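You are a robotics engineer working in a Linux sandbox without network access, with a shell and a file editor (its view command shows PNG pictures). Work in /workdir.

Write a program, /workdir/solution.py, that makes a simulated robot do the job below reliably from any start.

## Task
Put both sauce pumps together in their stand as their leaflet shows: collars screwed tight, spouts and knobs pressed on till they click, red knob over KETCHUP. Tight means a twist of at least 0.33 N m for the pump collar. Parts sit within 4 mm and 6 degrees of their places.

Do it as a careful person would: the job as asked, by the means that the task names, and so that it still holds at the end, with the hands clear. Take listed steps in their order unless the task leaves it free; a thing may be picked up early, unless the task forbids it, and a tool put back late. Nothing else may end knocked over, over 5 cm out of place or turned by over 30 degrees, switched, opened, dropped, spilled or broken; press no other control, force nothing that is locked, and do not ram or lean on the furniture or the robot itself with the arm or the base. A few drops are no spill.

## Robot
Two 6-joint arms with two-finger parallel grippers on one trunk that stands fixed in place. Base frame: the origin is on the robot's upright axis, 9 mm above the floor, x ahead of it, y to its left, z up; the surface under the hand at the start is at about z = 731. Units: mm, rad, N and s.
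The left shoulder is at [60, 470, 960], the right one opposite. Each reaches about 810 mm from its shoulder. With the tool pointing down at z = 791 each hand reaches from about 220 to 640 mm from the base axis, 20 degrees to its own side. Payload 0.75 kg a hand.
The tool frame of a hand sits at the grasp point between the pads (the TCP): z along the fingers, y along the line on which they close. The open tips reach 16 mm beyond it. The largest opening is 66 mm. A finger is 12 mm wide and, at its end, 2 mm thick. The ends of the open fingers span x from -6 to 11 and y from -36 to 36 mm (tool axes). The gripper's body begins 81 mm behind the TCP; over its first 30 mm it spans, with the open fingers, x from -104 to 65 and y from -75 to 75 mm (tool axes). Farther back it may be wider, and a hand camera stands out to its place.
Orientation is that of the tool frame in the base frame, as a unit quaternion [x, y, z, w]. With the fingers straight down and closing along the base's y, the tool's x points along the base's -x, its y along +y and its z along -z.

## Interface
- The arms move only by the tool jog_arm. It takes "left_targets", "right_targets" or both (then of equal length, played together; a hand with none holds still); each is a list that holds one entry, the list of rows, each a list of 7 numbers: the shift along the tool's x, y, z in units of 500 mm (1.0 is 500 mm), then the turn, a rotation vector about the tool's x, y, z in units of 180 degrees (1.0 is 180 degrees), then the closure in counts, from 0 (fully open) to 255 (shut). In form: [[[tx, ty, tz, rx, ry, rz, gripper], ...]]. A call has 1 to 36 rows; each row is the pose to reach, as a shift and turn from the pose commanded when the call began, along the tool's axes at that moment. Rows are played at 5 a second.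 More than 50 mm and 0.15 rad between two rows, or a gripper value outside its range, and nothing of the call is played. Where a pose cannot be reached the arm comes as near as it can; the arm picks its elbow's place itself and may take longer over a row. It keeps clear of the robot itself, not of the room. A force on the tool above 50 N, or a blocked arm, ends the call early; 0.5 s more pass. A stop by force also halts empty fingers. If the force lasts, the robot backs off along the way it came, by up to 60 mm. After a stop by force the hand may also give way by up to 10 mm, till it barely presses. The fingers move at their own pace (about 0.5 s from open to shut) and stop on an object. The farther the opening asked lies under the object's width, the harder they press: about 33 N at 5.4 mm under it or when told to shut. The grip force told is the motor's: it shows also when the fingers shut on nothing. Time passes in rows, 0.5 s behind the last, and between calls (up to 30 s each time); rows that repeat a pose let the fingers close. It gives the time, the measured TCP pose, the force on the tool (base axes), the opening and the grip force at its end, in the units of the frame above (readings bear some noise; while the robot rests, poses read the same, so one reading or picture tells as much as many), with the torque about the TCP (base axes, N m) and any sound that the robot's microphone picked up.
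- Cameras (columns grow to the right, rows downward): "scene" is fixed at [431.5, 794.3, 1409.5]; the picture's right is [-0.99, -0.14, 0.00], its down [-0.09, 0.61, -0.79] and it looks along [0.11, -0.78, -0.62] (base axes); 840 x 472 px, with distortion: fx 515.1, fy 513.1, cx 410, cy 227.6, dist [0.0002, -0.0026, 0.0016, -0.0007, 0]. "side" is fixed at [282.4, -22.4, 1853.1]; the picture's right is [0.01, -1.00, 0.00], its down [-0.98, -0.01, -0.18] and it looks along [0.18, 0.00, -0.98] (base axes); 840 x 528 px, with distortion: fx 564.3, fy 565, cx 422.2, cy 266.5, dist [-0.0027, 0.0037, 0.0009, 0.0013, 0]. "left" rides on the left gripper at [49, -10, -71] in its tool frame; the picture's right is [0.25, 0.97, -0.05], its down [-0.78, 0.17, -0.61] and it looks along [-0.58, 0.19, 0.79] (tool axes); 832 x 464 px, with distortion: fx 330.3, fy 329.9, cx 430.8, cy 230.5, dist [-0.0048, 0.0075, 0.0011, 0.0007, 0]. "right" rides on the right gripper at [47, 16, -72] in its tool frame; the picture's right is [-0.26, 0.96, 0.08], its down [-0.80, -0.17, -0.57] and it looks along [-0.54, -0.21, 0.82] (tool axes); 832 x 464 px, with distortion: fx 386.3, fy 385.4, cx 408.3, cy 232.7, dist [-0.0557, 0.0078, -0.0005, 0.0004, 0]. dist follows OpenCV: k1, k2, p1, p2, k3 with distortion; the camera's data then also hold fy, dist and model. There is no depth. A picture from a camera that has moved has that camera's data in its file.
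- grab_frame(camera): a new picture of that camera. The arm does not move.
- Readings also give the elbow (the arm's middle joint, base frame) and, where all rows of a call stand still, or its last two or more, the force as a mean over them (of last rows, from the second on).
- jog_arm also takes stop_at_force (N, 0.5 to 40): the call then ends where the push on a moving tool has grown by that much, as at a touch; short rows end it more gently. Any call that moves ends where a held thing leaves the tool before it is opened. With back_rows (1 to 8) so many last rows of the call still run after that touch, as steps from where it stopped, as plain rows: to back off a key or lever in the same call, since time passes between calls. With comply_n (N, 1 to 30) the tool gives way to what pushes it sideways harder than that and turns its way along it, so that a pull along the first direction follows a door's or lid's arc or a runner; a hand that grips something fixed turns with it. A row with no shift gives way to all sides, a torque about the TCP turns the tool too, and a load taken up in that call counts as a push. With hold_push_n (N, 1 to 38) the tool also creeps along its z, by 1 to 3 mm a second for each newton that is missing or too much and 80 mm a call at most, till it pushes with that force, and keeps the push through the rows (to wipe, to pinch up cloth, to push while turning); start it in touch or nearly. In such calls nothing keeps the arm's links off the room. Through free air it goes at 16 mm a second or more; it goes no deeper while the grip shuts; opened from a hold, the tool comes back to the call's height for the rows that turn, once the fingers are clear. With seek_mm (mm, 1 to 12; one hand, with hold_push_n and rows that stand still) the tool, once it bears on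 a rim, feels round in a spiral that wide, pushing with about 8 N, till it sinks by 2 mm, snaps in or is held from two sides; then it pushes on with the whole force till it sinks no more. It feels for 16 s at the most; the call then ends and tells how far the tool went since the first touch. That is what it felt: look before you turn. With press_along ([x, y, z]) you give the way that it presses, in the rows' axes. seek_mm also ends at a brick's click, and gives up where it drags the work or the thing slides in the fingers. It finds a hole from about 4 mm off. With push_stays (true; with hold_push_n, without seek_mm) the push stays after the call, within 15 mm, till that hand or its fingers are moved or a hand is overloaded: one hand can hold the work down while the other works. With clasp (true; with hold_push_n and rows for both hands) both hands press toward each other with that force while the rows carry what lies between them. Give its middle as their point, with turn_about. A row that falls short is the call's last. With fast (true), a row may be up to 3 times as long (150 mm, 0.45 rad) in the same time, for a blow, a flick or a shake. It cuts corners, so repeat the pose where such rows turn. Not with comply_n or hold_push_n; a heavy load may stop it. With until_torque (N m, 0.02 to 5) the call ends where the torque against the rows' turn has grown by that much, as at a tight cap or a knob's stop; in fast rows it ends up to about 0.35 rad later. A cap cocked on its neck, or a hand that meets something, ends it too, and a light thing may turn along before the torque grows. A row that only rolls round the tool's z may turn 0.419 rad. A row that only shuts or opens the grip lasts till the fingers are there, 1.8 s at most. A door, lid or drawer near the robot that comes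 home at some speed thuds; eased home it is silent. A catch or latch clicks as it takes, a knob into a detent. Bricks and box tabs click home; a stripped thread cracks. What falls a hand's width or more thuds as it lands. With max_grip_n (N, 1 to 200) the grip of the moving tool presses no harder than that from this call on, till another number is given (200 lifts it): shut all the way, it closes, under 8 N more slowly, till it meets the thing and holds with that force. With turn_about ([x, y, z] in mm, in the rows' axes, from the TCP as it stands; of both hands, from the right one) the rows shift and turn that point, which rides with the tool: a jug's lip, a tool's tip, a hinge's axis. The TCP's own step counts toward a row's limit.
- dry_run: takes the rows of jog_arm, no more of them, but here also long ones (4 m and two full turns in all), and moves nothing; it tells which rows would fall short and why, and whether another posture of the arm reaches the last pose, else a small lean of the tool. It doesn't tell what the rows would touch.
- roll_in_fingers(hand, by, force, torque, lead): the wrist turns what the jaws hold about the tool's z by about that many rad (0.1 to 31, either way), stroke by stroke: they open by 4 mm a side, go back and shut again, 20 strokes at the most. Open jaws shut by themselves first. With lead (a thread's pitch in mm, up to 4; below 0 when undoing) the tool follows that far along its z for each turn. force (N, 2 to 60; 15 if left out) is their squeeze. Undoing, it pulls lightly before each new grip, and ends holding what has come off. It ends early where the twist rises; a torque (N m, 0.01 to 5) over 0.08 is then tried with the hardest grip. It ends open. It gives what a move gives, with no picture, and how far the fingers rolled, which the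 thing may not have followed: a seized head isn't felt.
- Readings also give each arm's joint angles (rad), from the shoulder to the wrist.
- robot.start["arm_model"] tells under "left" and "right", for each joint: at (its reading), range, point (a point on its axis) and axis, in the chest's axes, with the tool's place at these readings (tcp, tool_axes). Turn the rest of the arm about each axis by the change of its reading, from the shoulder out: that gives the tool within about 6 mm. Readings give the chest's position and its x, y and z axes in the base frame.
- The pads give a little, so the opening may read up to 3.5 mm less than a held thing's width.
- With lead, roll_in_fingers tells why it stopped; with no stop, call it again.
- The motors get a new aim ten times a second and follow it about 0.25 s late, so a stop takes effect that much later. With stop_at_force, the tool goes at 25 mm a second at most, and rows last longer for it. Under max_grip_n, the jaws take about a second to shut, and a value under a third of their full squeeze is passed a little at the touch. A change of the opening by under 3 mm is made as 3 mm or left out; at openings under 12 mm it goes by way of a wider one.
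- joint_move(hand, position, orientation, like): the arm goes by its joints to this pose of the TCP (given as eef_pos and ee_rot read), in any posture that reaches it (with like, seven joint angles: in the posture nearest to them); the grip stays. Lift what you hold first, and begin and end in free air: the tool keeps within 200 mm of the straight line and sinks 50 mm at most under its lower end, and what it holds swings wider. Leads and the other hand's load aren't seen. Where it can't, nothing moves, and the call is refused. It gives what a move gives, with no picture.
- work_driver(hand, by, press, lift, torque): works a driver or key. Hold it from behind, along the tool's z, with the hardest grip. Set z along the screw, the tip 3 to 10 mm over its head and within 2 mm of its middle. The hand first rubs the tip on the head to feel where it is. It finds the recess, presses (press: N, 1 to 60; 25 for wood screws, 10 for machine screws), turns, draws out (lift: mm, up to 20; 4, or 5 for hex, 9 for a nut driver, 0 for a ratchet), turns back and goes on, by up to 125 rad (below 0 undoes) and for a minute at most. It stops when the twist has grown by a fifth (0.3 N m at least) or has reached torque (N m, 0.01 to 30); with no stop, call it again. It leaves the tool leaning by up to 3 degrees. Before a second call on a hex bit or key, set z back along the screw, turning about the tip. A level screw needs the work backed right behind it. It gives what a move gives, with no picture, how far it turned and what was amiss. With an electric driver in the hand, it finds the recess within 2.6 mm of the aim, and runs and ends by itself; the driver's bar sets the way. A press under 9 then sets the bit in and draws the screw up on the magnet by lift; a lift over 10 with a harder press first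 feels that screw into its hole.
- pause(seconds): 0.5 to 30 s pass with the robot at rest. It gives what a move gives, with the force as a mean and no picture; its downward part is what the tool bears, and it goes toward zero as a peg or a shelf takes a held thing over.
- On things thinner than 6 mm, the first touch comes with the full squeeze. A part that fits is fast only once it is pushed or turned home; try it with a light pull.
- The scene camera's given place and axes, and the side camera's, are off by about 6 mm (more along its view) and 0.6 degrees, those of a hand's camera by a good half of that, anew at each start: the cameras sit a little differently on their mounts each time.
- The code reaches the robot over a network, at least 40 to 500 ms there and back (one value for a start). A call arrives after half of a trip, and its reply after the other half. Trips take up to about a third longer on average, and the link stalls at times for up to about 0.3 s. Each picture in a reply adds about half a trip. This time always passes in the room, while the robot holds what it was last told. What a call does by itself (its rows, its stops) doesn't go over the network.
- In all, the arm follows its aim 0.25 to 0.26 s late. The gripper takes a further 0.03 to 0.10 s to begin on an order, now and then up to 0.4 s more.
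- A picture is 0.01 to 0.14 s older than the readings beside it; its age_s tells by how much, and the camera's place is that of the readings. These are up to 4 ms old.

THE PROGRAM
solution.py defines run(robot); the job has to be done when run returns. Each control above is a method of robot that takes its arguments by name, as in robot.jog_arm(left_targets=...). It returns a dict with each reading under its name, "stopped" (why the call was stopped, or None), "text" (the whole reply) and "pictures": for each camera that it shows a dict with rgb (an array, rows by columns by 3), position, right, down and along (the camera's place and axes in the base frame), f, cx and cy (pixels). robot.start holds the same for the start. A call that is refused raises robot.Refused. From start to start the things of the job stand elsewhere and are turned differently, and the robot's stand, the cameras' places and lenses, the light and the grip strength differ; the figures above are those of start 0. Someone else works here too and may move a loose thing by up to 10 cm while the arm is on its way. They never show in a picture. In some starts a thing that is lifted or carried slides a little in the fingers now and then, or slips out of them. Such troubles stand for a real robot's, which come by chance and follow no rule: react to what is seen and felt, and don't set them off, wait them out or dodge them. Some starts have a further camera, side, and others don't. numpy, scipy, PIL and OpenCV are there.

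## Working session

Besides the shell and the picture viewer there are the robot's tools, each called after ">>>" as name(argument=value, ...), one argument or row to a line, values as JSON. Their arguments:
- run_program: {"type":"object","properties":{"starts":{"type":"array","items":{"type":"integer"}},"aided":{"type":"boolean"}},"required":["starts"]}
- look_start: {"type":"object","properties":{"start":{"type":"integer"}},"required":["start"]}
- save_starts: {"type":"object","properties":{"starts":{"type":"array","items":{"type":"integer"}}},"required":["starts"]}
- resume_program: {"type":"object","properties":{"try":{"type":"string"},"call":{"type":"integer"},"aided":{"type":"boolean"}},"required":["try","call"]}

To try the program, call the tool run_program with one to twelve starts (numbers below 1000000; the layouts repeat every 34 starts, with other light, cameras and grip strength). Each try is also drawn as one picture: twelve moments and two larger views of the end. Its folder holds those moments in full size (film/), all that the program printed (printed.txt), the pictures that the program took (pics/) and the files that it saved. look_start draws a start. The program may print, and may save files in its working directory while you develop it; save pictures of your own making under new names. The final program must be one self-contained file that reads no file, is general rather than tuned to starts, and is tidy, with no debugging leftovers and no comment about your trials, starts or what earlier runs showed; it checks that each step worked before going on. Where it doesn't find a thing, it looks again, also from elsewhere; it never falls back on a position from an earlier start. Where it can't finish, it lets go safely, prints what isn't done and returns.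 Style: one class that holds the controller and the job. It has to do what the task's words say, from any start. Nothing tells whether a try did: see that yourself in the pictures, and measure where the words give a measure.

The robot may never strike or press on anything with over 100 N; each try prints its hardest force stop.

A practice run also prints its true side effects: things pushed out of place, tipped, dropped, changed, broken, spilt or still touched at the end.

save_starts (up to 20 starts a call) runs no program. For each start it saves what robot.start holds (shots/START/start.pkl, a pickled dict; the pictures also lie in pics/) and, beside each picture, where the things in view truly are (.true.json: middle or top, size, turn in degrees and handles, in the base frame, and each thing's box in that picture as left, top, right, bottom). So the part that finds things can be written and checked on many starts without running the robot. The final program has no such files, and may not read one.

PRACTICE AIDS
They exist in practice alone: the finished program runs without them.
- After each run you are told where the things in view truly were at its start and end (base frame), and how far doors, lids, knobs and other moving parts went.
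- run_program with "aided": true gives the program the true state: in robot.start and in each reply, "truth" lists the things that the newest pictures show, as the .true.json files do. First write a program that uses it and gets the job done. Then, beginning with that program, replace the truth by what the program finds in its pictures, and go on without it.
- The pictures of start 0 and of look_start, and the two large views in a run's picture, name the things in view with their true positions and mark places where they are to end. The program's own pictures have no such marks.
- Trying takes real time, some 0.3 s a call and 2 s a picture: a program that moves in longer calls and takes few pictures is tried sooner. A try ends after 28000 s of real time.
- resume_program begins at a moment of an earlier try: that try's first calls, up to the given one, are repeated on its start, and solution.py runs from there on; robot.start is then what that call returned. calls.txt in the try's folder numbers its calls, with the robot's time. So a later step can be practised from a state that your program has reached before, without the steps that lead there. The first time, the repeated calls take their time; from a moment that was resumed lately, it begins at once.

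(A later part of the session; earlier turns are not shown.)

```bash
cd /workdir && cat code/f_move.py code/g_plan.py
```

```text
    # ----------------------------------------------------------------------------------------------- moving

    def note_pose(self, arm, reading, q):
        arm.reading, arm.q = reading, joints(arm.shoulder, reading, q)[0] if abs(q[4]) > .05 else q

    def listen(self, reply):
        self.clicks += any(sound in reply.get("text", "").partition("heard")[2] for sound in ("click", "snap"))
        return reply

    def note(self, reply):
        for arm in self.arms:
            at, quaternion, angles, arm.width, arm.force, arm.moment = (np.array(reply[f"{arm.hand}_{name}"]) for name in (
                "eef_pos", "ee_rot", "joint angles", "gripper_width", "contact_force", "moment"))
            self.note_pose(arm, pose(Rotation.from_quat(quaternion).as_matrix(), at),
                           np.delete(angles, 2) * np.where([1, 0, 0, 1, 0, 1], -SIDE[arm.hand], 1))
        self.listen(reply)

    def play(self, arm, aims):
        """Sets the fingers, then commands the tool through poses."""
        rows, arm.last_opening = [arm.aim] * (1 + 2 * (arm.opening != arm.last_opening)), arm.opening
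        for aim in aims:
            last, step = rows[-1], gap(rows[-1], aim)
            count = int(max(norm(step[:3]) / .14, norm(step[3:]) / 47)) + 1
            rows += [nudged(last, step * (k + 1) / count) for k in range(count)]
        while len(rows) > 1:
            steps = gap(np.eye(4), inverse(arm.aim) @ np.array(rows[1:37]))
            steps = steps[np.cumsum(norm(steps[:, :3]) > 2.9) == 0]
            targets = np.c_[steps[:, 3:] / 500, steps[:, :3] / np.pi, [round(255 - 255 * arm.opening / WIDE_OPEN)] * len(steps)]
            reply = self.robot.jog_arm(**{f"{arm.hand}_targets": [targets.tolist()]}, max_grip_n=arm.squeeze)
            self.note(reply)
            rows = rows[len(steps):]
            arm.aim = rows[0]
            if reply["stopped"] or "out of reach" in reply["text"] or norm((arm.aim - arm.reading)[:3, 3]) > 80:
                for each in self.arms:
                    each.aim, each.in_step = each.reading, False
                raise RuntimeError(f"the {arm.hand} arm was {reply['stopped'] or 'left short of its aim'}")

    def drive(self, arm, path, push=None):
        """Takes the joints along a path, making up for sag and friction; in touch, with a push (N) at the tips."""
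        if not arm.in_step:
            self.hop(arm, arm.q)
        path = np.array(path) - self.offsets[arm.slot]
        (sag, play), steps, ways = sag_and_play(path), np.diff(np.r_[arm.q[None], path], axis=0), [np.zeros(6)]
        moving = np.abs(steps).sum(0) > LEAST_MOVE
        for step in steps:
            ways.append(np.clip(ways[-1] + 2 * step / LEAST_MOVE, -1, 1) * moving)
        aims = path - sag + ways[1:] * play + arm.trim
        if push is not None:
            aims += [np.r_[np.cross(apply(links(arm.shoulder, q)[3], TIPS), push), push] @ joint_twists(arm.shoulder, q)
                     / STIFFNESS for q in path]
        self.play(arm, links(arm.shoulder, np.r_[aims, aims[-1:]])[3])
        if push is None and abs(arm.q[4]) > .15:
            free = span(links(arm.shoulder, path[-1])[3], arm.reading, 100) < 4
            arm.trim = np.clip(.85 * arm.trim + .3 * (path[-1] - arm.q) * moving * free, -.25 * DEG, .25 * DEG)

    def reach(self, arm, T, near=None):
        return joints(arm.shoulder, T @ inverse(arm.tool.T), self.angles(arm) if near is None else near)

    def trace(self, arm, tools):
        """The joint angles that take the tool on through a row of poses."""
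        path = [self.angles(arm)]
        for T in tools:
            path.append(self.reach(arm, T, path[-1])[0].clip(JOINT_LOW - .06, JOINT_HIGH + .06))
        if span(links(arm.shoulder, path[-1])[3] @ arm.tool.T, tools[-1]) > 1 + span(tools[0], tools[-1]) / 8:
            raise RuntimeError(f"the {arm.hand} arm does not reach that far")
        return path[1:]

    def glide(self, arm, T, pace=10, push=None):
        """Moves the tool in a straight line, by about so many mm a row; gives the step that is then missing."""
        here = self.pose_of(arm.tool)
        self.drive(arm, self.trace(arm, nudged(here, np.outer(eased(span(here, T) / pace), gap(here, T)))), push)
        return gap(self.pose_of(arm.tool), T)

    def close_in(self, arm, T, within=1., pace=10):
        """Glides and corrects until the tool is within so many mm of the pose; tells whether the way was free."""
        for _ in range(4):
            missing = self.glide(arm, T, pace)
            if norm(missing[3:]) > 7 or norm(missing * [60, 60, 60, 1, 1, .5]) < within:
                break
        return norm(missing[3:]) < 3.5

    def wiggle(self, arm, T):
        """Presses lightly toward a pose while the tool circles, so that a part slips off a rim and into its hole."""
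        angles = np.arange(18) * .8
        circle = np.c_[np.cos(angles), np.sin(angles), 0 * angles] * np.interp(angles, [0, 10, angles[-1]], [1, 3, 0])[:, None]
        self.drive(arm, self.trace(arm, shifted(T, circle)), -Z)

    def open_to(self, arm, opening):
        arm.opening = min(opening, WIDE_OPEN)
        self.play(arm, [])

    def room(self, tools, balls, obstacles, far):
        """For each solid and each tool pose, how far it stays from balls that ride with the tool, up to far."""
        groups = np.pad(balls, ((0, -len(balls) % 16), (0, 0)), "edge").reshape(-1, 16, 4).astype("f")
        centres, found = groups[..., :3].mean(1), [np.full(len(tools), far, "f")]
        reach = (norm(groups[..., :3] - centres[:, None]) + groups[..., 3]).max(1) + far
        for shape, W, size in obstacles:
            M = (inverse(W) @ tools / size).astype("f")
            coarse = apply(M, centres).astype("f")
            for body in SOLIDS[shape]:
                i, j = np.nonzero(distance_to(body, coarse) * size < reach)
                if len(i):
                    points = groups[j, :, :3] @ M[i, :3, :3].swapaxes(1, 2) + M[i, None, :3, 3]
                    found.append(found[0].copy())
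                    np.minimum.at(found[-1], i, (distance_to(body, points) * size - groups[j, :, 3]).min(1))
        return np.array(found)

    def obstacles(self, but=None):
        return [("platform", np.eye(4), 1), ("ground", self.pose_of(self.mat), self.scale)] + [
            (frame.shape, self.pose_of(frame), self.scale) for frame in self.frames
            if frame.shape in SOLIDS and frame.known and frame is not but and not (frame.parent and frame.parent.arm)]

    def load(self, arm):
        """Balls round a hand and what it holds, in the tool's frame."""
        balls = hand_balls(max(arm.width, arm.opening))
        if arm.held:
            balls = np.r_[balls, np.insert(apply(scaled(arm.held.T, self.scale), arm.held.kind.cloud), 3, 3, axis=1)]
        return balls

    def apart(self, arm, path, others):
        """For each posture of an arm, how far it stays from the other arm in any of its postures."""
        found = []
        for one, postures in ((arm, path), (arm.other, others)):
            balls = [(0, 0, -5, 40), (0, 40, -70, 55), (0, -40, -70, 55), (40, 0, -90, 42), (-70, 0, -120, 50),
                     (0, 0, -135, 50), (0, 0, -200, 55)]
            if one.held:
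                balls.append((*apply(one.held.T, one.held.kind.shape.middle), one.held.kind.shape.radius))
            balls, (_, fore, _, tool) = np.array(balls), links(one.shoulder, np.array(postures))
            found += [np.concatenate([apply(tool, balls[:, :3]), apply(fore, np.outer([60, 150, 230], X))], 1),
                      np.r_[balls[:, 3], 55, 55, 55]]
        own, radii, theirs, their_radii = found
        return (norm(own[:, :, None, None] - theirs) - radii[:, None, None] - their_radii).min((1, 2, 3))

    def routes(self, arm, start, goal):
        """Ways from one posture to another, the plainest first."""
        def raised(q, height):
            tool = links(arm.shoulder, q)[3][:3, 3]
            return q - np.eye(6)[1] * max(height - tool[2], 0) / max(norm(tool - arm.shoulder), 300)

        heights = links(arm.shoulder, np.array([start, goal]))[3][:, 2, 3]
        for height in heights.min() + np.array([0, 30, 60, 100, 140, 190, 250, 320]):
            yield [start, raised(start, height), raised((start + goal) / 2, height), raised(goal, height), goal]
        for number in range(60):
            via = [raised(q, height + self.random.uniform(20, 200)) + self.random.normal(0, number / 300, 6)
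                   for q, height in zip((start, goal), heights)]
            between = arm.parked + self.random.random() * ((via[0] + via[1]) / 2 - arm.parked)
            yield np.clip([start, via[0], between, via[1], goal], JOINT_LOW + [0, 0, .35, 0, 0, 0], JOINT_HIGH)

    def travel(self, arm, goal):
        """Takes an arm to a posture on a way that keeps clear of everything; the other arm makes room."""
        start, balls, obstacles, best = self.angles(arm), self.load(arm), self.obstacles(), (-np.inf,)
        if norm(goal - start) < .01:
            return
        for stops in self.routes(arm, start, goal):
            path = joint_line(stops, .018)
            tools = links(arm.shoulder, path)[3]
            room, way = self.room(tools, balls, obstacles, 30).min(0), np.r_[0, np.cumsum(span(tools[1:], tools[:-1], 100))]
            need = np.minimum(min(room[0], 8) - 2 + .2 * way, min(room[-1], 8) - 2 + .2 * (way[-1] - way)).clip(None, 28)
            best = max(best, ((room - need).min(), path, tools, room), key=lambda found: found[0])
            if best[0] >= 0:
                break
        _, path, tools, room = best
        if room.min() < min(room[0], room[-1], 5) - 2:
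            raise RuntimeError(f"the {arm.hand} arm finds no free way")
        gaps = self.apart(arm, path, [self.angles(arm.other)])
        if gaps.min() < min(gaps[0] - 3, 15) and goal is not arm.parked:
            self.park(arm.other)
        changes = np.diff(path, axis=0)
        stretched_wrist = (np.abs(path[1:, 4]) < .2) & (norm(changes[:, 3:]) > .003)
        cuts = np.diff(stretched_wrist) | stretched_wrist[1:] & (norm(np.diff(changes, axis=0)) > .01)
        for leg in np.split(np.arange(len(changes)), np.flatnonzero(cuts) + 1):
            if stretched_wrist[leg[0]]:
                with contextlib.suppress(self.robot.Refused):
                    self.hop(arm, path[leg[-1] + 1] - self.offsets[arm.slot])
                    continue
            self.cruise(arm, path[leg[0]:leg[-1] + 2], room[leg[0]:leg[-1] + 2])

    def cruise(self, arm, path, room):
        """Drives along a path, slowly at its ends and where there is little room."""
        tools = links(arm.shoulder, path)[3]
        steps = np.maximum(span(tools[1:], tools[:-1], 335), 200 * np.abs(np.diff(path, axis=0)).max(1)) + 1e-6
        way = np.cumsum(steps) - steps / 2
        pace = np.minimum(5 * np.sqrt(np.minimum(way, steps.sum() - way)), 5 + 1.3 * np.minimum(room[1:], room[:-1]).clip(0))
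        rows = np.r_[0, np.cumsum(steps / pace)]
        marks = np.linspace(0, rows[-1], int(rows[-1]) + 2)[1:]
        self.drive(arm, np.transpose([np.interp(marks, rows, angles) for angles in path.T]))

    def hop(self, arm, q):
        """An absolute move by the joints: it passes a stretched wrist, and afterward the commanded pose is known exactly."""
        aim = links(arm.shoulder, q - sag_and_play(q)[0])[3]
        like = np.insert(q * np.where([1, 0, 0, 1, 0, 1], -SIDE[arm.hand], 1), 2, 0)
        self.note(self.robot.joint_move(hand=arm.hand, position=aim[:3, 3].tolist(), like=like.tolist(),
                                        orientation=Rotation.from_matrix(aim[:3, :3]).as_quat().tolist()))
        arm.aim, arm.in_step = aim, span(links(arm.shoulder, q)[3], arm.reading) < 30
        if not arm.in_step:
            raise RuntimeError(f"the {arm.hand} arm was held up")

    def park(self, arm):
        self.travel(arm, arm.parked)

    def make_room(self, arm, postures):
        if self.apart(arm, postures, [self.angles(arm.other)]).min() < 15:
            self.park(arm.other)

    def watch(self, arm, point, others=(), rise=30, nearest=170):
        """Puts a hand where its camera sees a point from about so many degrees above, clear of the other's postures."""
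        radial, others = np.arctan2(*(point - arm.shoulder)[1::-1]), [*others, self.angles(arm.other)]
        aside, above, distance = (grid.ravel() for grid in np.meshgrid(
            np.arange(-60, 61, 15), np.arange(15, 76, 10), nearest + np.array([0, 40, 90, 160])))
        R = tool_axes(radial + aside * DEG, (52 - above) * DEG)
        eyes = point - R @ arm.mount[:3, 2] * distance[:, None]
        postures, margin = self.reach(arm, pose(R, eyes - R @ arm.mount[:3, 3]), np.zeros(6))
        cost = np.abs(aside) / 40 + np.abs(above - rise) / 15 + distance / 60 + 99 * (margin < .03)
        arm.opening, tools = WIDE_OPEN, links(arm.shoulder, postures)[3]
        cost += 99 * (self.room(tools, self.load(arm), self.obstacles(), 30).min(0) < 28)
        cost += (99 if len(others) > 1 else 2) * (self.apart(arm, postures, others) < 18)
        ring = point + 14 * np.array([X, Y, -X, -Y, 0 * Z])
        bodies = [(MESHES[shape], scaled(W, size)) for shape, W, size in self.obstacles() if shape in MESHES]
        bodies += [(MESHES["finger"], self.pose_of(finger)) for finger in arm.other.fingers]
        for k in np.argsort(cost)[:30]:
            to_camera = inverse(tools[k] @ arm.mount)
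            points = apply(to_camera, ring)
            cost[k] += (cast([(shape, to_camera @ W) for shape, W in bodies], points / points[:, 2:])[0]
                        < points[:, 2] - 30).sum() + self.random.random() / 2 - 9
        if cost.min() > 50:
            return False
        self.travel(arm, postures[cost.argmin()])
        return True

    # --------------------------------------------------------------------------------------------- planning

    def grips_of(self, holds):
        return stretched(holds.tips, self.scale) @ pose(at=-TIPS)

    def crowding(self, tools, openings, obstacles, lenient=False):
        """The cost of being near to things, at tool poses and on the way there."""
        cost = np.zeros(len(tools))
        for back, opening in itertools.product((0, 14, 34), np.unique(openings)):
            i = np.flatnonzero((openings == opening) & np.isfinite(cost))
            room = self.room(backed(tools[i], back), hand_balls(opening * self.scale), obstacles, 12)
            cost[i] = np.maximum(cost[i], np.where(room < .5 - 2 * lenient, np.inf,
                                                   8 * np.exp(-room.clip(-2) / 2.5) - .06).sum(0))
        return cost

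    def strain(self, arm, tools, lift, lenient=False):
        """The cost of tool poses to an arm that must also lift them and draw them back."""
        cost, i = np.full(len(tools), np.inf), np.flatnonzero(tools[:, 2, 2] < .1)
        i = i[norm(tools[i, :3, 3] - HAND * tools[i, :3, 2] - arm.shoulder) < norm(UPPER_ARM) + FOREARM]
        q, margin = joints(arm.shoulder, tools[i])
        moved, margins = joints(arm.shoulder, np.array([shifted(tools[i], lift * Z), backed(tools[i], 45)]), q)
        margin, bend = np.minimum(margin, margins.min(0)), (np.r_[q[None], moved][..., 4] * np.sign(q[:, 4])).min(0)
        cost[i] = np.where(margin < -.03 * lenient, np.inf, 1.5 * np.exp(-margin.clip(-1) / .06) + 6 * np.exp(-bend.clip(0) / .14)
                           + .15 * (q[:, 3] ** 2 + q[:, 5] ** 2) + 2 * (1 + tools[i, 2, 2]) ** 2)
        return cost

    def holds(self, arm, part, places, grips, openings, lift, lenient=False):
        """For each place of a part and each grip, the least cost of holding it so, and the tool's pose."""
        tools = places[:, None, None] @ stretched(part.kind.likes, self.scale) @ grips[:, None]
        shape, tools = tools.shape[:3], tools.reshape(-1, 4, 4)
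        cost = self.strain(arm, tools, lift, lenient)
        i = np.flatnonzero(np.isfinite(cost))
        cost[i] += self.crowding(tools[i], np.broadcast_to(openings[:, None], shape).ravel()[i], self.obstacles(part),
                                 lenient)
        best = cost.reshape(shape).argmin(2) + np.arange(0, len(cost), shape[2]).reshape(shape[:2])
        return cost[best], tools[best]

    def spots(self, part):
        """Poses in which a part can be laid down for a new grip or the other hand: in the open, a spout also in a holder."""
        kind, mat, obstacles = part.kind, self.pose_of(self.mat), self.obstacles(part)

        def room(poses, balls, *ignored):
            things = [thing for thing in obstacles if thing[0] not in ("ground", *ignored)]
            return self.room(mat @ stretched(poses, self.scale), np.insert(balls, 3, 0, axis=1), things, rim + 70).min(0)

        points = np.array(list(itertools.product(range(-290, 100, 15), range(-400, 401, 20), [0.])))
        points[:, 2], rim = self.ground(points), min(kind.shape.radius, 65) + 12
        points = points[np.ptp(self.ground(points[:, None] + rim * np.array([X, Y, -X, -Y, 0 * Z])), axis=1) == 0]
        openness = room(pose(at=points), np.outer([10, 60], Z))
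        points = points[np.unique([(norm(apply(mat, points)[:, :2] - wish) - 5 * openness).argmin()
                                   for wish in ((340, 0), (380, 260), (380, -260))])]
        poses = np.array([pose(about(Z, azimuth * DEG), point) @ rest for point in points
                          for rest in kind.rests[:2 if kind.turns == ROUND or kind.name == "spout" else 1]
                          for azimuth in range(0, 360 // kind.turns if abs(rest[2, 2]) > .99 else 360, 30)])
        poses = poses[(np.ptp(self.ground(apply(poses, kind.cloud)), axis=1) == 0) & (room(poses, kind.cloud) > 15)]
        if kind.name == "spout":
            upright = np.array([pose(about(Z, azimuth * DEG), (x, y, 0)) for x, y, *_ in HOLDERS[3::5]
                                for azimuth in range(0, 360, 30)])
            poses = np.r_[poses, upright[room(upright, kind.cloud, "mat") > 10]]
        return mat @ stretched(poses, self.scale)

    def plan(self, part, goal, patience):
        """The cost, the arm and the grip for taking a part, and the spot where it has to be laid down first, if any."""
        kind, grips, openings = part.kind, self.grips_of(part.kind.holds), part.kind.holds.openings
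        own = kind.holds.costs + self.crowding(grips, openings, [(kind.name, np.eye(4), self.scale)]) / 2

        def costs(places, lift, wanted):
            found = np.full((len(places), 2, len(grips)), np.inf)
            for number, arm in enumerate(self.arms):
                i = np.flatnonzero(np.isfinite(np.broadcast_to(wanted, (2, len(grips)))[number]))
                if len(i) and len(places):
                    found[:, number, i] = self.holds(arm, part, places, grips[i], openings[i], lift)[0]
            return found

        start = costs(self.pose_of(part)[None], 35, own)[0] + own
        end = costs(goal[None], kind.mouth - kind.drop + 14, own)[0]
        totals, spots = (start + end)[None], []
        if not totals.min() < start.min() + (end + own).min() + patience and np.isfinite(start.min() + end.min()):
            spots = self.spots(part)
            for wanted in (np.minimum(start, end), own):
                between, onward = costs(spots, 30, wanted), end
                for _ in range(3):
                    via = between + (between + own + onward).min((1, 2), keepdims=True) + patience
                    onward = np.minimum(end, via.min(0, initial=np.inf))
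                totals = start + np.r_[end[None], via]
                if totals.min() < 30 + patience:
                    break
        spot, number, grip = np.unravel_index(totals.argmin(), totals.shape)
        return Record(cost=totals.min(), arm=self.arms[number], grip=grip, spot=spots[spot - 1] if spot else None)
```

```bash
cd /workdir && cat code/e_know.py
```

```text
# -------------------------------------------------------------------------------------------------- the job

FAINT, PLAIN = .2, .45
TIGHT, VERY_TIGHT = .42, .6
PASSING = (.2, .2, .2, .6, .6, .6)


class PumpAssembly:
    """Knows where things are, moves the arms and does the job.

    All that has a place is a frame in one tree: parts hang from the mat, from the part that they sit in or from a
    hand. One Kalman filter holds these frames, the common scale of the parts and the offsets of the joints.
    A step that goes wrong raises RuntimeError and is tried again from what is then seen.
    """

    def __init__(self, robot):
        self.robot, self.net, self.random = robot, load_net(), np.random.default_rng(0)
        self.frames, self.parts, self.views, self.arms, self.cameras, self.seated = [], [], [], [], {}, {}
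        self.offsets, self.clicks, self.surveyed = np.r_[-.03, np.zeros(12)], 0, False
        self.P = np.diag(np.r_[.04, np.tile([.6, .5, .6, 1.7, 1.7, 4], 2) * DEG] ** 2)
        self.mat = self.add_frame(None, np.eye(4), np.zeros(6), "mat")
        self.stand = self.add_part(STAND, (0, 0, .2, .7, .7, 0))
        self.landmarks = [self.mat] + [self.add_frame(self.mat, np.eye(4), (0, 0, 0, 1.5, 1.5, 0), f"holder{number}")
                                       for number in range(len(HOLDERS))]
        self.add_frame(self.mat, pose(about(Y, .52), (165, 0, 0)), shape="leaflets")
        for number, hand in enumerate(HANDS):
            self.arms.append(Record(hand=hand, shoulder=np.array([60., 470 * SIDE[hand], 960]), opening=WIDE_OPEN,
                                    slot=slice(1 + 6 * number, 7 + 6 * number), trim=np.zeros(6),
                                    parked=np.array([-.1 * SIDE[hand], -.45, 1.95, 0, 1.25, 0]), aim=None,
                                    in_step=False, held=None, squeeze=FULL_SQUEEZE, last_opening=WIDE_OPEN))
        self.note(robot.start)
        for arm, other in zip(self.arms, self.arms[::-1]):
            arm.other, arm.last_seen = other, arm.reading
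            arm.tool = self.add_frame(None, np.eye(4), PASSING, arm=arm)
            arm.fingers = [self.add_frame(arm.tool, np.eye(4), shape="finger") for _ in range(2)]
            arm.mount = inverse(arm.reading) @ camera_pose(robot.start["pictures"][arm.hand])
            self.cameras[arm.hand] = self.add_frame(arm.tool, arm.mount, (.35, .35, .35, 3, 3, 4))
        for name, picture in robot.start["pictures"].items():
            if name not in HANDS:
                self.cameras[name] = self.add_frame(None, camera_pose(picture), (.5, .5, .5, 7, 7, 7))

    # ------------------------------------------------------------------------------------- where things are

    @property
    def scale(self):
        return np.exp(self.offsets[0])

    def add_frame(self, parent, T, spread=None, shape=None, arm=None):
        frame = Record(parent=parent, T=T, shape=shape, arm=arm, slot=None, known=True, number=len(self.frames),
                       scales=shape not in (None, "finger"))
        self.frames.append(frame)
        if spread is not None:
            frame.slot, self.P = slice(len(self.P), len(self.P) + 6), np.pad(self.P, (0, 6))
            self.loosen(frame, spread)
        return frame

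    def add_part(self, kind, spread):
        part = self.add_frame(self.mat, np.eye(4), spread, kind.name)
        part.kind, part.known, part.bay, part.fit, part.home, part.picks = kind, kind is STAND, None, None, False, 0
        self.parts.append(part)
        return part

    def loosen(self, frame, spread, keep=0.):
        """Makes a frame as unsure as the spread (degrees, mm) says, keeping a share of what was known."""
        self.P[frame.slot] *= keep
        self.P[:, frame.slot] *= keep
        root = np.diag(np.multiply(spread, [DEG] * 3 + [1] * 3))
        if frame.scales and frame.parent and frame.parent.arm:
            root[3:, :3] = skew(TIPS / 2 - frame.T[:3, 3]) @ root[:3, :3]
        self.P[frame.slot, frame.slot] += root @ root.T * (1 - keep ** 2)

    def size(self, frame):
        return self.scale if frame and frame.scales else 1

    def angles(self, arm):
        return arm.q + self.offsets[arm.slot]

    def base_of(self, frame):
        if frame.parent:
            return self.pose_of(frame.parent)
        return links(frame.arm.shoulder, self.angles(frame.arm))[3] if frame.arm else np.eye(4)

    def pose_of(self, frame):
        return self.base_of(frame) @ stretched(frame.T, self.size(frame.parent))

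    def in_world(self, frame, T):
        return self.pose_of(frame) @ stretched(T, self.size(frame))

    def in_frame(self, frame, W):
        return stretched(inverse(self.pose_of(frame)) @ W, 1 / self.size(frame))

    def hang(self, part, parent, spread):
        part.T, part.parent = self.in_frame(parent, self.pose_of(part)), parent
        self.loosen(part, spread)

    def twists(self, frame):
        """How a frame turns and shifts, about the origin, with each of the filter's unknowns."""
        J, base = self.twists(frame.parent) if frame.parent else np.zeros((6, len(self.P))), self.base_of(frame)
        R, shift = base[:3, :3], base[:3, :3] @ frame.T[:3, 3] * self.size(frame.parent)
        if frame.arm:
            J[:, frame.arm.slot] = joint_twists(frame.arm.shoulder, self.angles(frame.arm))
        if frame.parent and frame.parent.scales:
            J[3:, 0] += shift
        if frame.slot:
            J[:, frame.slot] = np.block([[R, 0 * R], [skew(base[:3, 3] + shift) @ R, R * self.size(frame.parent)]])
        return J

    def belief(self):
        return self.offsets, [frame.T for frame in self.frames], self.P.copy()

    def believe(self, belief, step=None):
        self.offsets, poses, self.P = belief[0], belief[1], belief[2].copy()
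        for frame, T in zip(self.frames, poses):
            frame.T = nudged(T, step[frame.slot]) if frame.slot and step is not None else T
        if step is not None:
            self.offsets = self.offsets + step[:len(self.offsets)]

    # ---------------------------------------------------------------------------------------------- looking

    def in_sight(self, view):
        """The frames that a view may show, and their meshes and poses in its camera."""
        to_camera, frames, items = inverse(self.pose_of(view.camera)), [], []
        for frame in self.frames:
            if frame.shape and frame.known and (view.camera.slot or not frame.parent or not frame.parent.arm):
                shape, M = MESHES[frame.shape], scaled(to_camera @ self.pose_of(frame), self.size(frame))
                middle = apply(M, shape.middle)
                if (np.abs(middle[:2]) < middle[2] * view.centre * 1.1 / view.focal + 1.7 * shape.radius).all():
                    frames.append(frame)
                    items.append((shape, M))
        return frames, items

    def fit(self, views, wanted, shaken=False):
        """Fits all that is unsure to the outlines of some frames; gives (points matched, points due) for each."""
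        start, step, numbers = self.belief(), np.zeros(len(self.P)), {frame.number for frame in wanted}
        if shaken:
            step = self.random.multivariate_normal(step, self.P, check_valid="ignore", method="eigh")
            self.believe(start, step)
        for cooling in .55 ** np.arange(12):
            H, g, widest, tally = np.zeros_like(self.P), np.zeros_like(step), 0, np.zeros((len(self.frames), 2))
            for view in views:
                frames, items = self.in_sight(view)
                which = [k for k, frame in enumerate(frames) if frame.number in numbers
                         and (frame.shape != "finger" or frame.parent is view.camera.parent)]
                edge, C = outline(items, view.focal, 9, which), self.pose_of(view.camera)
                slope = np.c_[edge.normal, -(edge.normal * edge.P[:, :2]).sum(1) / edge.P[:, 2]] @ C[:3, :3].T
                zoom = view.focal / edge.P[:, 2]
                rows = np.c_[np.cross(apply(C, edge.P), slope), slope] * zoom[:, None]
                spread, moves, camera = np.zeros(len(rows)), {}, self.twists(view.camera)
                for k in np.unique(edge.item):
                    A, own = self.twists(frames[k]) - camera, edge.item == k
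                    A[3:, 0] -= C[:3, :3] @ items[k][1][:3, 3] * frames[k].scales
                    spread[own], moves[k] = np.sqrt(np.abs((rows[own] @ (A @ self.P @ A.T) * rows[own]).sum(1))), A
                spread, grain = np.minimum(spread, 25) * cooling, np.hypot(.6, .2 * zoom)
                offset, trust, hidden = edge_offsets(view, edge, 2.5 * spread + 4 * grain)
                weight = trust / (1 + (offset / (1.5 * grain + 1.2 * spread)) ** 2) ** 2 / (grain ** 2 + spread ** 2 / 10)
                for k, A in moves.items():
                    own = edge.item == k
                    terms = np.c_[rows[own], offset[own], grain[own]]
                    S = terms.T @ (terms * weight[own, None]) * 25 / (25 + own.sum())
                    S -= np.outer(S[7], S[7]) / (S[7, 7] + 6)
                    H, g = H + A.T @ S[:6, :6] @ A, g + A.T @ S[:6, 6]
                    due = own & ~hidden
                    tally[frames[k].number] += (due & (trust > 0) & (np.abs(offset) < 2 * grain)).sum(), due.sum()
                    widest = max(widest, np.median(spread[own] / grain[own]))
            P = np.linalg.solve(np.eye(len(H)) + self.P @ H, self.P)
            step = P @ (g + H @ step)
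            self.believe(start, step)
            if widest < .6 and cooling < 1:
                break
        self.P = (P + P.T) / 2
        return tally

    def take_in(self, pictures):
        """Corrects what is known by new pictures, and notes which parts do not show where they should."""
        views = [develop(self.net, picture) for picture in pictures.values()]
        for view, name in zip(views, pictures):
            view.camera = self.cameras[name]
        wanted, fingers = self.landmarks + self.parts, []
        for arm in self.arms:
            if arm.hand in pictures:
                self.note_pose(arm, camera_pose(pictures[arm.hand]) @ inverse(arm.mount), arm.q)
            keep, arm.last_seen = np.exp(-span(arm.last_seen, arm.reading) / 150), arm.reading
            arm.tool.T = nudged(np.eye(4), gap(np.eye(4), arm.tool.T) * keep)
            self.loosen(arm.tool, PASSING, keep)
            for finger, side in zip(arm.fingers, (np.eye(4), MIRROR)):
                finger.T = side @ pose(at=Y * arm.width / 2)
            fingers += arm.fingers * (not self.surveyed)
        start, tries = self.belief(), []
        while len(tries) < (2 if self.surveyed else 12) and not any(found.quality > .62 for found in tries):
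            matched, due = self.fit(views, wanted + fingers, bool(tries)).T
            quality = sum(matched[frame.number] for frame in wanted) / (sum(due[frame.number] for frame in wanted) + 10)
            tries.append(Record(quality=quality, belief=self.belief(), matched=matched, due=due))
            self.believe(start)
        best = max(tries, key=lambda found: found.quality)
        for part in self.parts:
            part.fit = best.matched[part.number] / best.due[part.number] if best.due[part.number] >= 20 else None
        amiss = [part.number for part in self.parts if part.fit is not None and part.fit < .3]
        if amiss and self.surveyed:
            self.fit(views, [frame for frame in wanted if frame.number not in amiss])
        elif best.quality > .4 or self.surveyed:
            self.believe(best.belief)
        else:
            return 0
        for view in views:
            view.camera = Record(parent=self.mat, T=self.in_frame(self.mat, self.pose_of(view.camera)), slot=None,
                                 arm=None)
        self.views = self.views[-11:] + views
        return best.quality

    def pictures(self, *cameras):
        return {name: self.listen(self.robot.grab_frame(camera=name))["pictures"][name] for name in cameras}

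    def look(self, *cameras):
        """Takes pictures in; a loose part that does not show at its place is followed if it plainly shows nearby."""
        self.take_in(self.pictures(*cameras))
        for part in self.parts * self.surveyed:
            if part.parent is self.mat and part.bay is None and part.fit is not None and part.fit < FAINT:
                was = part.T
                if not (self.find(part, self.views[-len(cameras):]) > PLAIN and norm((part.T - was)[:3, 3]) < 150):
                    part.T, part.known, part.fit = was, True, 0
                    self.lay(part, 1.5)

    def inspect(self, part, *cameras):
        """Looks at a part and tells whether it may be there; where it shows badly, poses farther off are tried."""
        self.look(*cameras)
        if part.fit is not None and part.fit < PLAIN:
            tries = [(part.fit, self.belief())]
            self.loosen(part, (4, 12, 4, 5, 1.5, 5) if part.parent.arm else (5, 5, 8, 4, 4, 4))
            start = self.belief()
            for number in range(5):
                matched, due = self.fit(self.views[-len(cameras):], [part], number > 0)[part.number]
                if matched > max(PLAIN, part.fit + .15) * (due + 5):
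                    tries.append((matched / (due + 5), self.belief()))
                self.believe(start)
            part.fit, best = max(tries, key=lambda found: found[0])
            self.believe(best)
        return part.fit is None or part.fit > FAINT

    def ground(self, points, margin=0):
        """The height of the mat or the table under points of the mat's frame."""
        return np.where((np.abs(points[..., :2] + (19.9, 0)) + margin < (159.9, 410.2)).all(-1), 0, TABLE_Z)

    def guesses(self, kind, views):
        """Place by place, likely poses (in the mat's frame) of a kind of part among the pixels that no known part explains."""
        worth, sights, open_views = np.full(256, .3 if kind is STAND else -.15), [np.zeros((0, 7))], []
        worth[[L.room, L.mat]], worth[[L.robot, BEYOND]], worth[np.isin(ALIKE, ALIKE[kind.labels])] = -1, 0, .6
        for view in views:
            rows, columns = np.nonzero(worth[view.labels] > .5)
            rays, labels, C = rays_through(view, rows, columns), view.labels.copy(), view.camera.T
            landing = apply(C, rays * -C[2, 3] / np.minimum(rays @ C[2, :3], -.01)[:, None])
            taken = np.zeros_like(labels)
            taken[rows, columns] = cast([item for item in self.in_sight(view)[1] if worth[item[0].labels].max() > .5], rays)[1]
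            taken = cv2.dilate(taken, np.ones((9, 9)))[rows, columns] > 0
            taken |= (np.abs(landing[:, :2] + (70, 0)) > (320, 620)).any(1)
            labels[rows[taken], columns[taken]] = BEYOND
            open_views.append(Record(**{**vars(view), "labels": labels}))
            sights.append(np.c_[0 * rays + C[:3, 3], rays @ C[:3, :3].T, labels[rows, columns]][~taken])
        sights = np.concatenate(sights)
        if len(sights) < 12:
            return

        def score(poses):
            total = 0
            for view in open_views:
                M = inverse(view.camera.T) @ poses
                points = apply(M, kind.dots)
                found = labels_at(view, points[..., :2] / np.maximum(points[..., 2:], 1))
                front = inverse(M)[..., :3, 3] @ kind.shape.N[kind.faces].T > kind.shape.D[kind.faces]
                named = front & (found == kind.shape.labels[kind.faces])
                total = total + worth[found].mean(-1) + .6 * named.sum(-1) / (front.sum(-1) + 1)
            return total

        def climb(poses):
            for size in .6 ** np.arange(7):
                steps = self.random.normal(0, size, (len(poses), 24, 6)) * (np.arange(24) > 0)[:, None]
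                tries = nudged(poses[:, None] @ middle, steps * [.07, .07, .2, wide, wide, 2.5]) @ inverse(middle)
                scores = score(tries)
                poses, scores = tries[np.arange(len(poses)), scores.argmax(1)], scores.max(1)
                best = np.argsort(-scores)[:int(6 + 14 * size)]
                poses, scores = poses[best], scores[best]
            return poses, scores

        count, wide, middle = 1500, 1 + kind.shape.radius / 9, pose(at=kind.dots.mean(0))
        origin, ray, label = np.split(self.random.choice(sights, count), [3, 6], axis=1)
        poses = pose(about(Z, self.random.uniform(0, 2 * np.pi, count))) @ self.random.choice(kind.rests, count)
        poses[::8] = pose(turn(self.random.normal(0, .5, (len(poses[::8]), 3)))) @ poses[::8]
        dot = kind.dots[(self.random.random((count, len(kind.dots))) + (kind.shape.labels[kind.faces] == label)).argmax(1)]
        dot = (poses @ pose(at=dot))[:, :3, 3]
        fall = np.minimum(ray[:, 2:], -.02)
        level = np.where(np.arange(count) % 4, self.ground(origin + ray * (dot - origin)[:, 2:] / fall),
                         self.random.uniform(0, 125, count))
        poses = shifted(poses, origin + ray * (level[:, None] + (dot - origin)[:, 2:]) / fall - dot)
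        poses = poses[np.argsort(-score(poses) + .2 * (level > 0))]
        turned = np.array([pose(about(Z, azimuth * DEG)) @ rest for rest in kind.rests for azimuth in range(
            0, 360 // kind.turns if abs(rest[2, 2]) > .99 else 360, 30)])
        for _ in range(4):
            best = climb(poses[:12])[0][0]
            lowest = apply(best, kind.shape.V)[:, 2].min()
            near, scores = climb(np.r_[shifted(turned, ((best - turned) @ middle)[:, :3, 3] * [1, 1, 0] + lowest * Z), best[None]])
            found = []
            for T in near[scores > max(.8 * scores[0], .3)]:
                if len(found) < 5 and all(span(T @ middle, nearest_like(kind, other, T) @ middle, 25) > 8 for other in found):
                    found.append(T)
            yield found
            poses = poses[np.argsort(norm(((poses - best) @ middle)[:, :2, 3]) < 50, kind="stable")]

    def find(self, part, views):
        """Seeks a part in some views; tells how well it fits there."""
        self.hang(part, self.mat, np.zeros(6))
        former, part.known, tries = [part.T] if part.known else [], False, [(0, part.T)]
        for poses in itertools.chain([former], self.guesses(part.kind, views)):
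            for part.T in poses:
                for _ in range(2):
                    part.known = True
                    self.loosen(part, (5, 5, 6, 3, 3, 2.5))
                    matched, due = self.fit(views, [part])[part.number]
                    tries += [(matched / (due + 15), part.T)] * int(matched > .3 * (due + 15))
                    if not .15 < matched / (due + 15) < .65:
                        break
            part.known = False
            if max(found[0] for found in tries) > .5:
                break
        part.fit, part.T = max(tries, key=lambda found: found[0])
        part.known = bool(part.fit > 0)
        self.lay(part, 1.5)
        if part.known and part.kind.name == "knob":
            part.red = self.redness(part, L.knob)
        return part.fit

    def lay(self, part, slack):
        """Takes a loose part not to sink into the ground, and to rest flat on it if it nearly does."""
        kind, points = part.kind, apply(part.T, part.kind.shape.V)
        part.T = shifted(part.T, (self.ground(points, 6) - points[:, 2]).max(initial=0) * Z)
        middle = apply(part.T, kind.shape.middle)
        if kind.name == "ball":
            part.T = pose(at=middle - kind.shape.middle)
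            return self.loosen(part, (0, 0, 0, slack, slack, 1))
        if kind.turns == ROUND:
            part.T = part.T @ pose(about(Z, np.arctan2(part.T[2, 1], part.T[2, 0])))
        flat = swung(part.T, aligning(part.T[:3, 2], Z * np.sign(part.T[2, 2] + 1e-9)), middle)
        air = apply(flat, kind.shape.V)[:, 2].min() - self.ground(middle)
        if span(flat, part.T, max(kind.shape.radius, 40)) < 3.5 and abs(air) < 3 and kind.name != "spout":
            part.T = shifted(flat, -air * Z)
            return self.loosen(part, (.3, .3, slack, slack, slack, .4))
        return self.loosen(part, (2.5, 2.5, 1.5 * slack, slack, slack, 1))

    def redness(self, frame, label, side=0):
        """How red the pixels with a label are on a frame, or on its one side."""
        colours = [np.zeros((0, 3))]
        for view in self.views:
            rows, columns = np.nonzero(view.labels == label)
            rays, M = rays_through(view, rows, columns), inverse(self.in_frame(frame, self.pose_of(view.camera)))
            depth, _, owner = cast([(MESHES[frame.shape], M)], rays)
            colours.append(view.rgb[rows, columns][(owner == 0) & (apply(inverse(M), rays * depth[:, None])[:, 1] * side >= 0)])
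        red, green, _ = np.concatenate(colours).T
        return np.median((red - green) / (red + green + 1)) if len(red) else 0
```

```bash
cd /workdir && cat code/d_parts.py code/c_arms.py
```

```text
# ------------------------------------------------------------------------------------------------ the parts

TABLE_Z, ROUND = -8.2, 24


def solid(z0, z1, outer=0, inner=-9999, at=(0, 0), half=(0, 0)):
    """What lies between two heights and between two distances from a rectangle."""
    return Record(at=np.array([*at, (z0 + z1) / 2], "f"), half=np.array([*half, (z1 - z0) / 2], "f"),
                  inner=inner, outer=outer)


def distance_to(body, points):
    def corner(a, b):
        return np.hypot(np.maximum(a, 0), np.maximum(b, 0)) + np.minimum(np.maximum(a, b), 0)

    x, y, z = (np.abs(points[..., k] - body.at[k]) - body.half[k] for k in range(3))
    radius = corner(x, y)
    return corner(np.maximum(radius - body.outer, body.inner - radius), z)


SOLIDS = {
    "stand": [solid(0, 84.2, half=(59.4, 111.8)), solid(0, 11.5, 0, -2.9, (TRAY_X, 0), (31.6, 107)),
              solid(0, 8.1, at=(-32.6, 0), half=(92, 111.8))],
    "mat": [solid(0, height, outer, at=(x, y)) for x, y, outer, _, height in HOLDERS],
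    "ground": [solid(-99, -1.5, at=(-19.9, 0), half=(159.9, 410.2)), solid(-999, TABLE_Z - 1.5, half=(999, 999))],
    "leaflets": [solid(0, 315, at=(95, 0), half=(105, 480))],
    "platform": [solid(0, 838, half=(205, 720))],
    "pan": [solid(0, 14, 5, 2.1, half=(21.5, 95)), solid(0, 3, 4, half=(21.5, 95))],
    "grate": [solid(0, 16, half=(21.5, 94.5))],
    "jar": [solid(0, 92, 7, 4.4, half=(43, 38)), solid(0, 3, 6, half=(43, 38))],
    "lid": [solid(0, 8.1, half=(52, 47)), solid(8, 24.6, 18.9, at=(NECK_X, 0)), solid(8, 22.5, 10.4, at=(SOCKET_X, 0))],
    "barrel": [solid(0, 85, 13.7), solid(85, 95, 17.5, 12)],
    "ball": [solid(0, 16, 7.5)],
    "spring": [solid(0, 50, 10)],
    "plunger": [solid(0, 13, 10.3), solid(13, 73, 5.9)],
    "collar": [solid(0, 26.5, 24.4)],
    "knob": [solid(0, 15, 13.9), solid(15, 30, 21)],
    "spout": [solid(14.3, 33, 8.5), solid(0, 52, 4.65), solid(47.6, 57, 4.65, at=(-30, 0), half=(26, 0)),
              solid(33.7, 50, 4.65, at=(-62, 0))],
}


def grips(point, width, azimuths=(0,), tilts=range(-170, 181, 10), banks=(0,), beyond=8, lowest=-99, cost=0, play=9):
    """Grips that pinch a part at a point, with the tips so far beyond it but not under a lowest height.

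    Each is (pose of the tips in the part, width, opening on the way there, cost); the angles are in degrees.
    """
    found = []
    for azimuth, tilt, bank in itertools.product(azimuths, tilts, banks):
        T = pose(tool_axes(azimuth * DEG, tilt * DEG, bank * DEG), point) @ pose(at=beyond * Z)
        rise = max(lowest - T[2, 3] + 5 * abs(T[2, 0]), 0)
        for extra, more in ((play, 0), (.6 * play, .8))[:1 + (play > 6)]:
            found.append((shifted(T, rise * Z), width, min(width + 2 * extra, WIDE_OPEN), cost + more))
    return found


def part_kind(name, host, seat, mouth, drop, turns, ups, holds, pushes=()):
    """What is known of a kind of part.

    It belongs at a seat in its host. On the way down it first meets the assembly at the height of its mouth
    above that seat, and it is let go at the height of its drop. It looks the same so many times in a turn about
    z, and it can rest with any of the ups pointing up. It is carried with one of the holds; a push fit is then
    pressed home with one of the pushes.
    """
    shape, random = MESHES[name], np.random.default_rng(0)
    likes = pose(about(Z, np.arange(turns) * 2 * np.pi / turns))
    flips = {"ball": np.arange(0, 71, 10), "spring": np.array([0, 180])}.get(name, np.zeros(1))
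    likes = (likes[:, None] @ swung(np.eye(4), about(Y, -flips * DEG), shape.middle)).reshape(-1, 4, 4)
    rests = [pose(R, -(R @ shape.middle) * [1, 1, 0] - (shape.V @ R[2]).min() * Z)
             for R in (aligning(np.array(up, float), Z) for up in ups)]
    corners = shape.V[shape.F]
    area = norm(np.cross(corners[:, 1] - corners[:, 0], corners[:, 2] - corners[:, 0]))
    share = area / np.bincount(shape.labels, area)[shape.labels] ** .7
    face = np.searchsorted(np.cumsum(share), (np.arange(96) + .5) / 96 * share.sum())
    dots = (corners[face] * random.dirichlet([1, 1, 1], 96)[..., None]).sum(1)
    cloud = (corners[:, None] * random.dirichlet([.4] * 3, (len(corners), 24))[..., None]).sum(2).reshape(-1, 3)
    cloud = cloud[np.unique((cloud / (3 + shape.radius / 6)).round(), True, axis=0)[1]]
    holds, pushes = (Record(**dict(zip(("tips", "widths", "openings", "costs"), map(np.array, zip(*rows))))) if rows else None
                     for rows in (holds, pushes))
    return Record(name=name, host=host, seat=np.array(seat, float), mouth=mouth, drop=drop, turns=turns, likes=likes,
                  proud={"plunger": 30, "collar": 15, "knob": 9, "spout": 10}.get(name, 2.6),
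                  bays=(0,) if name in ("pan", "grate") else (1, -1), rests=np.array(rests), shape=shape,
                  labels=np.unique(shape.labels), dots=dots, faces=face, cloud=cloud, holds=holds, pushes=pushes)


LEANS, AROUND = range(-70, 71, 5), range(0, 360, 15)
KINDS = {kind.name: kind for kind in (
    part_kind("pan", "stand", (TRAY_X, 0, 8.2), 3.3, 0, 2, [Z, -Z],
              sum((grips((-25.1, y, 10), 2.8, (90, 270), LEANS, lowest=5.5, cost=abs(y) / 15, play=5)
                   for y in (-40, -20, 0, 20, 40)), grips((0, 98.6, 10), 2.8, (0, 180), LEANS, lowest=5.5, cost=6, play=5))),
    part_kind("grate", "pan", (0, 0, 3.3), 10.7, 5, 2, [Z, -Z],
              sum((grips((0, y, 13), 43, (90, 270), LEANS, lowest=8, cost=abs(y) / 10, play=5) for y in (-40, -20, 0, 20, 40)), [])),
    part_kind("jar", "stand", (0, BAY_Y, 8.2), 76, 0, 2, [Z, X, Y],
              grips((48.8, 0, 87), 2.4, (90, 270), LEANS, lowest=80.5, play=6)
              + grips((0, 43.8, 87), 2.4, (0, 180), LEANS, lowest=80.5, play=6)),
    part_kind("lid", "jar", (0, 0, 86.3), 6, 0, 1, [Z],
              grips((NECK_X, 0, 19), 37.4, AROUND, range(-40, 61, 10), beyond=7, lowest=10.5)),
    part_kind("barrel", "lid", (NECK_X, 0, -60.4), 85, 7, ROUND, [Z, (1, 0, .046), -Z],
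              grips((0, 0, 90), 35, beyond=9, lowest=81)),
    part_kind("ball", "barrel", (0, 0, 6.7), 91, 91, ROUND, [Z],
              grips((0, 0, 8), 16, tilts=(0,), beyond=5.5)),
    part_kind("spring", "barrel", (0, 0, 8.3), 86.7, 60, ROUND, [Z, X],
              grips((0, 0, 41), 20, beyond=7.5)),
    part_kind("plunger", "barrel", (0, 0, 58.4), 36.6, 0, ROUND, [Z, (1, 0, -.075)],
              grips((0, 0, 58), 11.8, beyond=9) + grips((0, 0, 50), 11.8, beyond=5.5, cost=1),
              grips((0, 0, 63), 11.8, beyond=9)),
    part_kind("collar", "lid", (NECK_X, 0, 12.3), 59, 8, ROUND, [Z, X, -Z],
              grips((0, 0, 15), 48.6, beyond=8)),
    part_kind("knob", "plunger", (0, 0, 60), 13, 2, ROUND, [Z, X, -Z, (.9, 0, .43)],
              grips((0, 0, 21), 42, beyond=8),
              grips((3, 0, 0), 0, tilts=range(10, 61, 10), beyond=0, lowest=31, play=0)),
    part_kind("spout", "lid", (SOCKET_X, 0, 8.2), 14.3, 2, 1, [(.08, 1, 0), (.08, -1, 0), Z],
              sum((grips((x, 0, 52.3), 9.3, banks=(90, -90), beyond=3.8, cost=5, play=7) for x in (-20, -40)),
                  grips((0, 0, 26), 17, AROUND, range(-90, 91, 10), beyond=6.5)),
              sum((grips((4, 0, 0), 9.3, (azimuth,), range(10, 81, 10), beyond=0, lowest=34.5, cost=abs(azimuth) / 3, play=6)
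                   for azimuth in range(-20, 21, 5)), [])),
)}
STAND = part_kind("stand", "mat", (0, 0, 0), 0, 0, 1, [Z], ())


def nearest_like(kind, W, like, scale=1):
    """Of the poses in which a part looks as at W, the one that is turned most like another."""
    if kind.name == "ball":
        return shifted(like, apply(W - like, kind.shape.middle * scale))
    poses = W @ stretched(kind.likes, scale)
    W = poses[(poses[:, :3, :3] * like[:3, :3]).sum((1, 2)).argmax()]
    return W @ pose(about(Z, heading(inverse(W) @ like))) if kind.turns == ROUND else W


def backed(T, by):
    """A tool pose drawn back, half along the fingers and half upward."""
    return shifted(T, unit(Z - T[..., :3, 2]) * by)


# ------------------------------------------------------------------------------------------------- the arms

HANDS = ("left", "right")
SIDE = {"left": 1, "right": -1}
UPPER_ARM, FOREARM, HAND = np.array([60., 0, 300]), 300, 199.7
WIDE_OPEN, FULL_SQUEEZE = 66, 200
JOINT_LOW, JOINT_HIGH = np.array([-3, -1.78, .07, -3, -1.8, -3]), np.array([3, 1.19, 3, 3, 2.15, 3])
TIPS = np.array([3.2, 0, 16.7])
BENT = np.array([0, 0, 0, 0, 9, 0])
LEAST_MOVE = np.array([.035, .035, .05, .12, .08, .2]) * DEG
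STIFFNESS = np.array([65, 240, 235, 58, 78, 30]) * 1000.
MIRROR = np.diag([1., -1, 1, 1])
DOWN = np.diag([-1., 1, -1])


def links(shoulder, q):
    """Poses of the upper arm, the forearm, the rolled forearm and the tool at joint angles q (..., 6)."""
    upper = pose(about(Z, q[..., 0]) @ about(Y, q[..., 1]), shoulder)
    fore = upper @ pose(about(Y, q[..., 2] - np.pi / 2), UPPER_ARM)
    rolled = fore @ pose(about(X, q[..., 3]), FOREARM * X)
    tool = rolled @ pose(about(Y, q[..., 4]) @ about(X, q[..., 5])) @ pose(about(Y, np.pi / 2), HAND * X)
    return upper, fore, rolled, tool


def joints(shoulder, T, near=np.zeros(6)):
    """Joint angles for tool poses, and the angle by which they keep off their limits (below 0: out of reach)."""
    wrist = T[..., :3, 3] - HAND * T[..., :3, 2] - shoulder
    upper, lean = norm(UPPER_ARM), np.arctan2(UPPER_ARM[0], UPPER_ARM[2])
    stretch = (norm(wrist) ** 2 - upper ** 2 - FOREARM ** 2) / (2 * upper * FOREARM)
    bend = np.arccos(np.clip(stretch, -1, .99))
    swing = np.arctan2(wrist[..., 1], wrist[..., 0])
    pitch = (np.arctan2(norm(wrist[..., :2]), wrist[..., 2]) - lean
             - np.arctan2(FOREARM * np.sin(bend), upper + FOREARM * np.cos(bend)))
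    M = about(Y, np.pi / 2 - pitch - bend - lean) @ about(Z, -swing) @ T[..., :3, :3] @ about(Y, -np.pi / 2)
    one, other = (np.stack([swing, pitch, bend + lean, np.arctan2(sign * M[..., 1, 0], -sign * M[..., 2, 0]),
                            sign * np.arccos(np.clip(M[..., 0, 0], -1, 1)),
                            np.arctan2(sign * M[..., 0, 1], sign * M[..., 0, 2])], -1) for sign in (1, -1))
    q = np.where((norm(one - near) < norm(other - near))[..., None], one, other)
    return q, np.minimum(np.minimum(q - JOINT_LOW, JOINT_HIGH - q).min(-1), 3 * (.975 - stretch))


def joint_twists(shoulder, q):
    """Each joint's axis and the speed that it gives to the point at the origin, as columns."""
    upper, fore, rolled, tool = links(shoulder, q)
    axes = np.array([Z, upper[:3, 1], upper[:3, 1], fore[:3, 0], rolled[:3, 1], tool[:3, 2]])
    return np.r_[axes.T, np.cross([shoulder, shoulder, fore[:3, 3]] + [rolled[:3, 3]] * 3, axes).T]


def sag_and_play(q):
    """How far the joints hang beyond their aim by their weight, and how far friction holds them back."""
    upper, fore, rolled, tool = links(np.zeros(3), q)
    hand = .08 * tool[..., :3, 2]
    forearm = hand + .452 * fore[..., :3, 0]
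    whole = forearm + .00261 * fore[..., :3, 3]
    load = np.stack([9.81 * (np.cross(Z, lever) * axis).sum(-1) for lever, axis in (
        (whole, Z), (whole, upper[..., :3, 1]), (forearm, upper[..., :3, 1]), (hand, fore[..., :3, 0]),
        (hand, rolled[..., :3, 1]), (hand, Z))], -1)
    return ((load * [0, .123, .11, 1.2, .5, 0] + [0, .1, 0, 0, 0, 0]) * DEG,
            (np.abs(load) * [0, .06, 0, 0, 0, 0] + [.24, .15, .37, .12, .1, .12]) * DEG)


def joint_line(stops, step=.025):
    """Joint angles every few steps on straight lines through some stops."""
    stops = np.array(stops)
    way = np.r_[0, np.cumsum(norm(np.diff(stops, axis=0) * [1, 1, .7, .35, .35, .25]) + 1e-9)]
    marks = np.linspace(0, way[-1], int(way[-1] / step) + 2)
    return np.transpose([np.interp(marks, way, angles) for angles in stops.T])


def eased(rows):
    """The shares of a way that a few more than so many rows cover, starting and ending slowly."""
    steps = np.arange(int(rows + 1.7)) + .5
    steps = np.minimum(steps, steps[::-1]).clip(None, 1.7)
    return np.cumsum(steps) / steps.sum()


def tool_axes(azimuth, tilt, bank=0):
    """The tool leaning from straight down toward an azimuth, with the camera on its near side."""
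    return about(Z, azimuth) @ about(X, bank) @ about(Y, -np.asarray(tilt, float)) @ DOWN


def balls_in(x0, x1, y0, y1, z0, z1, radius):
    """Balls (x, y, z, radius) that fill a box, with a little to spare."""
    rows = [np.linspace(a + radius, b - radius, max(round((b - a) / radius / 1.5), 1))
            for a, b in ((x0, x1), (y0, y1), (z0, z1))]
    return [(*centre, radius * 1.15 + 3) for centre in itertools.product(*rows)]


def finger_balls():
    found, levels = [], [-64, -50, -39.5, 16.7]
    for z in (16.7, 14, 11, 7.5, 3.5, -1, -6, -12, -19, -27, -36, -46, -56, -66):
        spare = max(10 - z, 0) / 25
        x0, x1 = np.interp(z, levels, [-24, -27, -21.9, -1.8]), np.interp(z, levels, [26, 28, 19, 8.3])
        faces = np.interp(z, levels, [8.9, 7, 5.65, .16]), np.interp(z, levels, [24.6, 24.6, 24.6, 1.15])
        found += [(x, y, z + .109 * y, spare) for x in np.linspace(x0, x1, 3) for y in faces[z > 12:]]
    return np.array(found)


FINGER_BALLS = finger_balls()
PALM_BALLS = np.array(balls_in(-27, 27, -75, 75, -108, -80, 14) + balls_in(-104, -24, -23, 23, -145, -100, 20)
                      + balls_in(-30, 30, -32, 32, -230, -108, 27) + balls_in(27, 65, -24, 24, -111, -72, 10))


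def hand_balls(opening):
    finger = FINGER_BALLS + [0, opening / 2, 0, 0]
    return np.r_[finger, finger @ MIRROR, PALM_BALLS]
```

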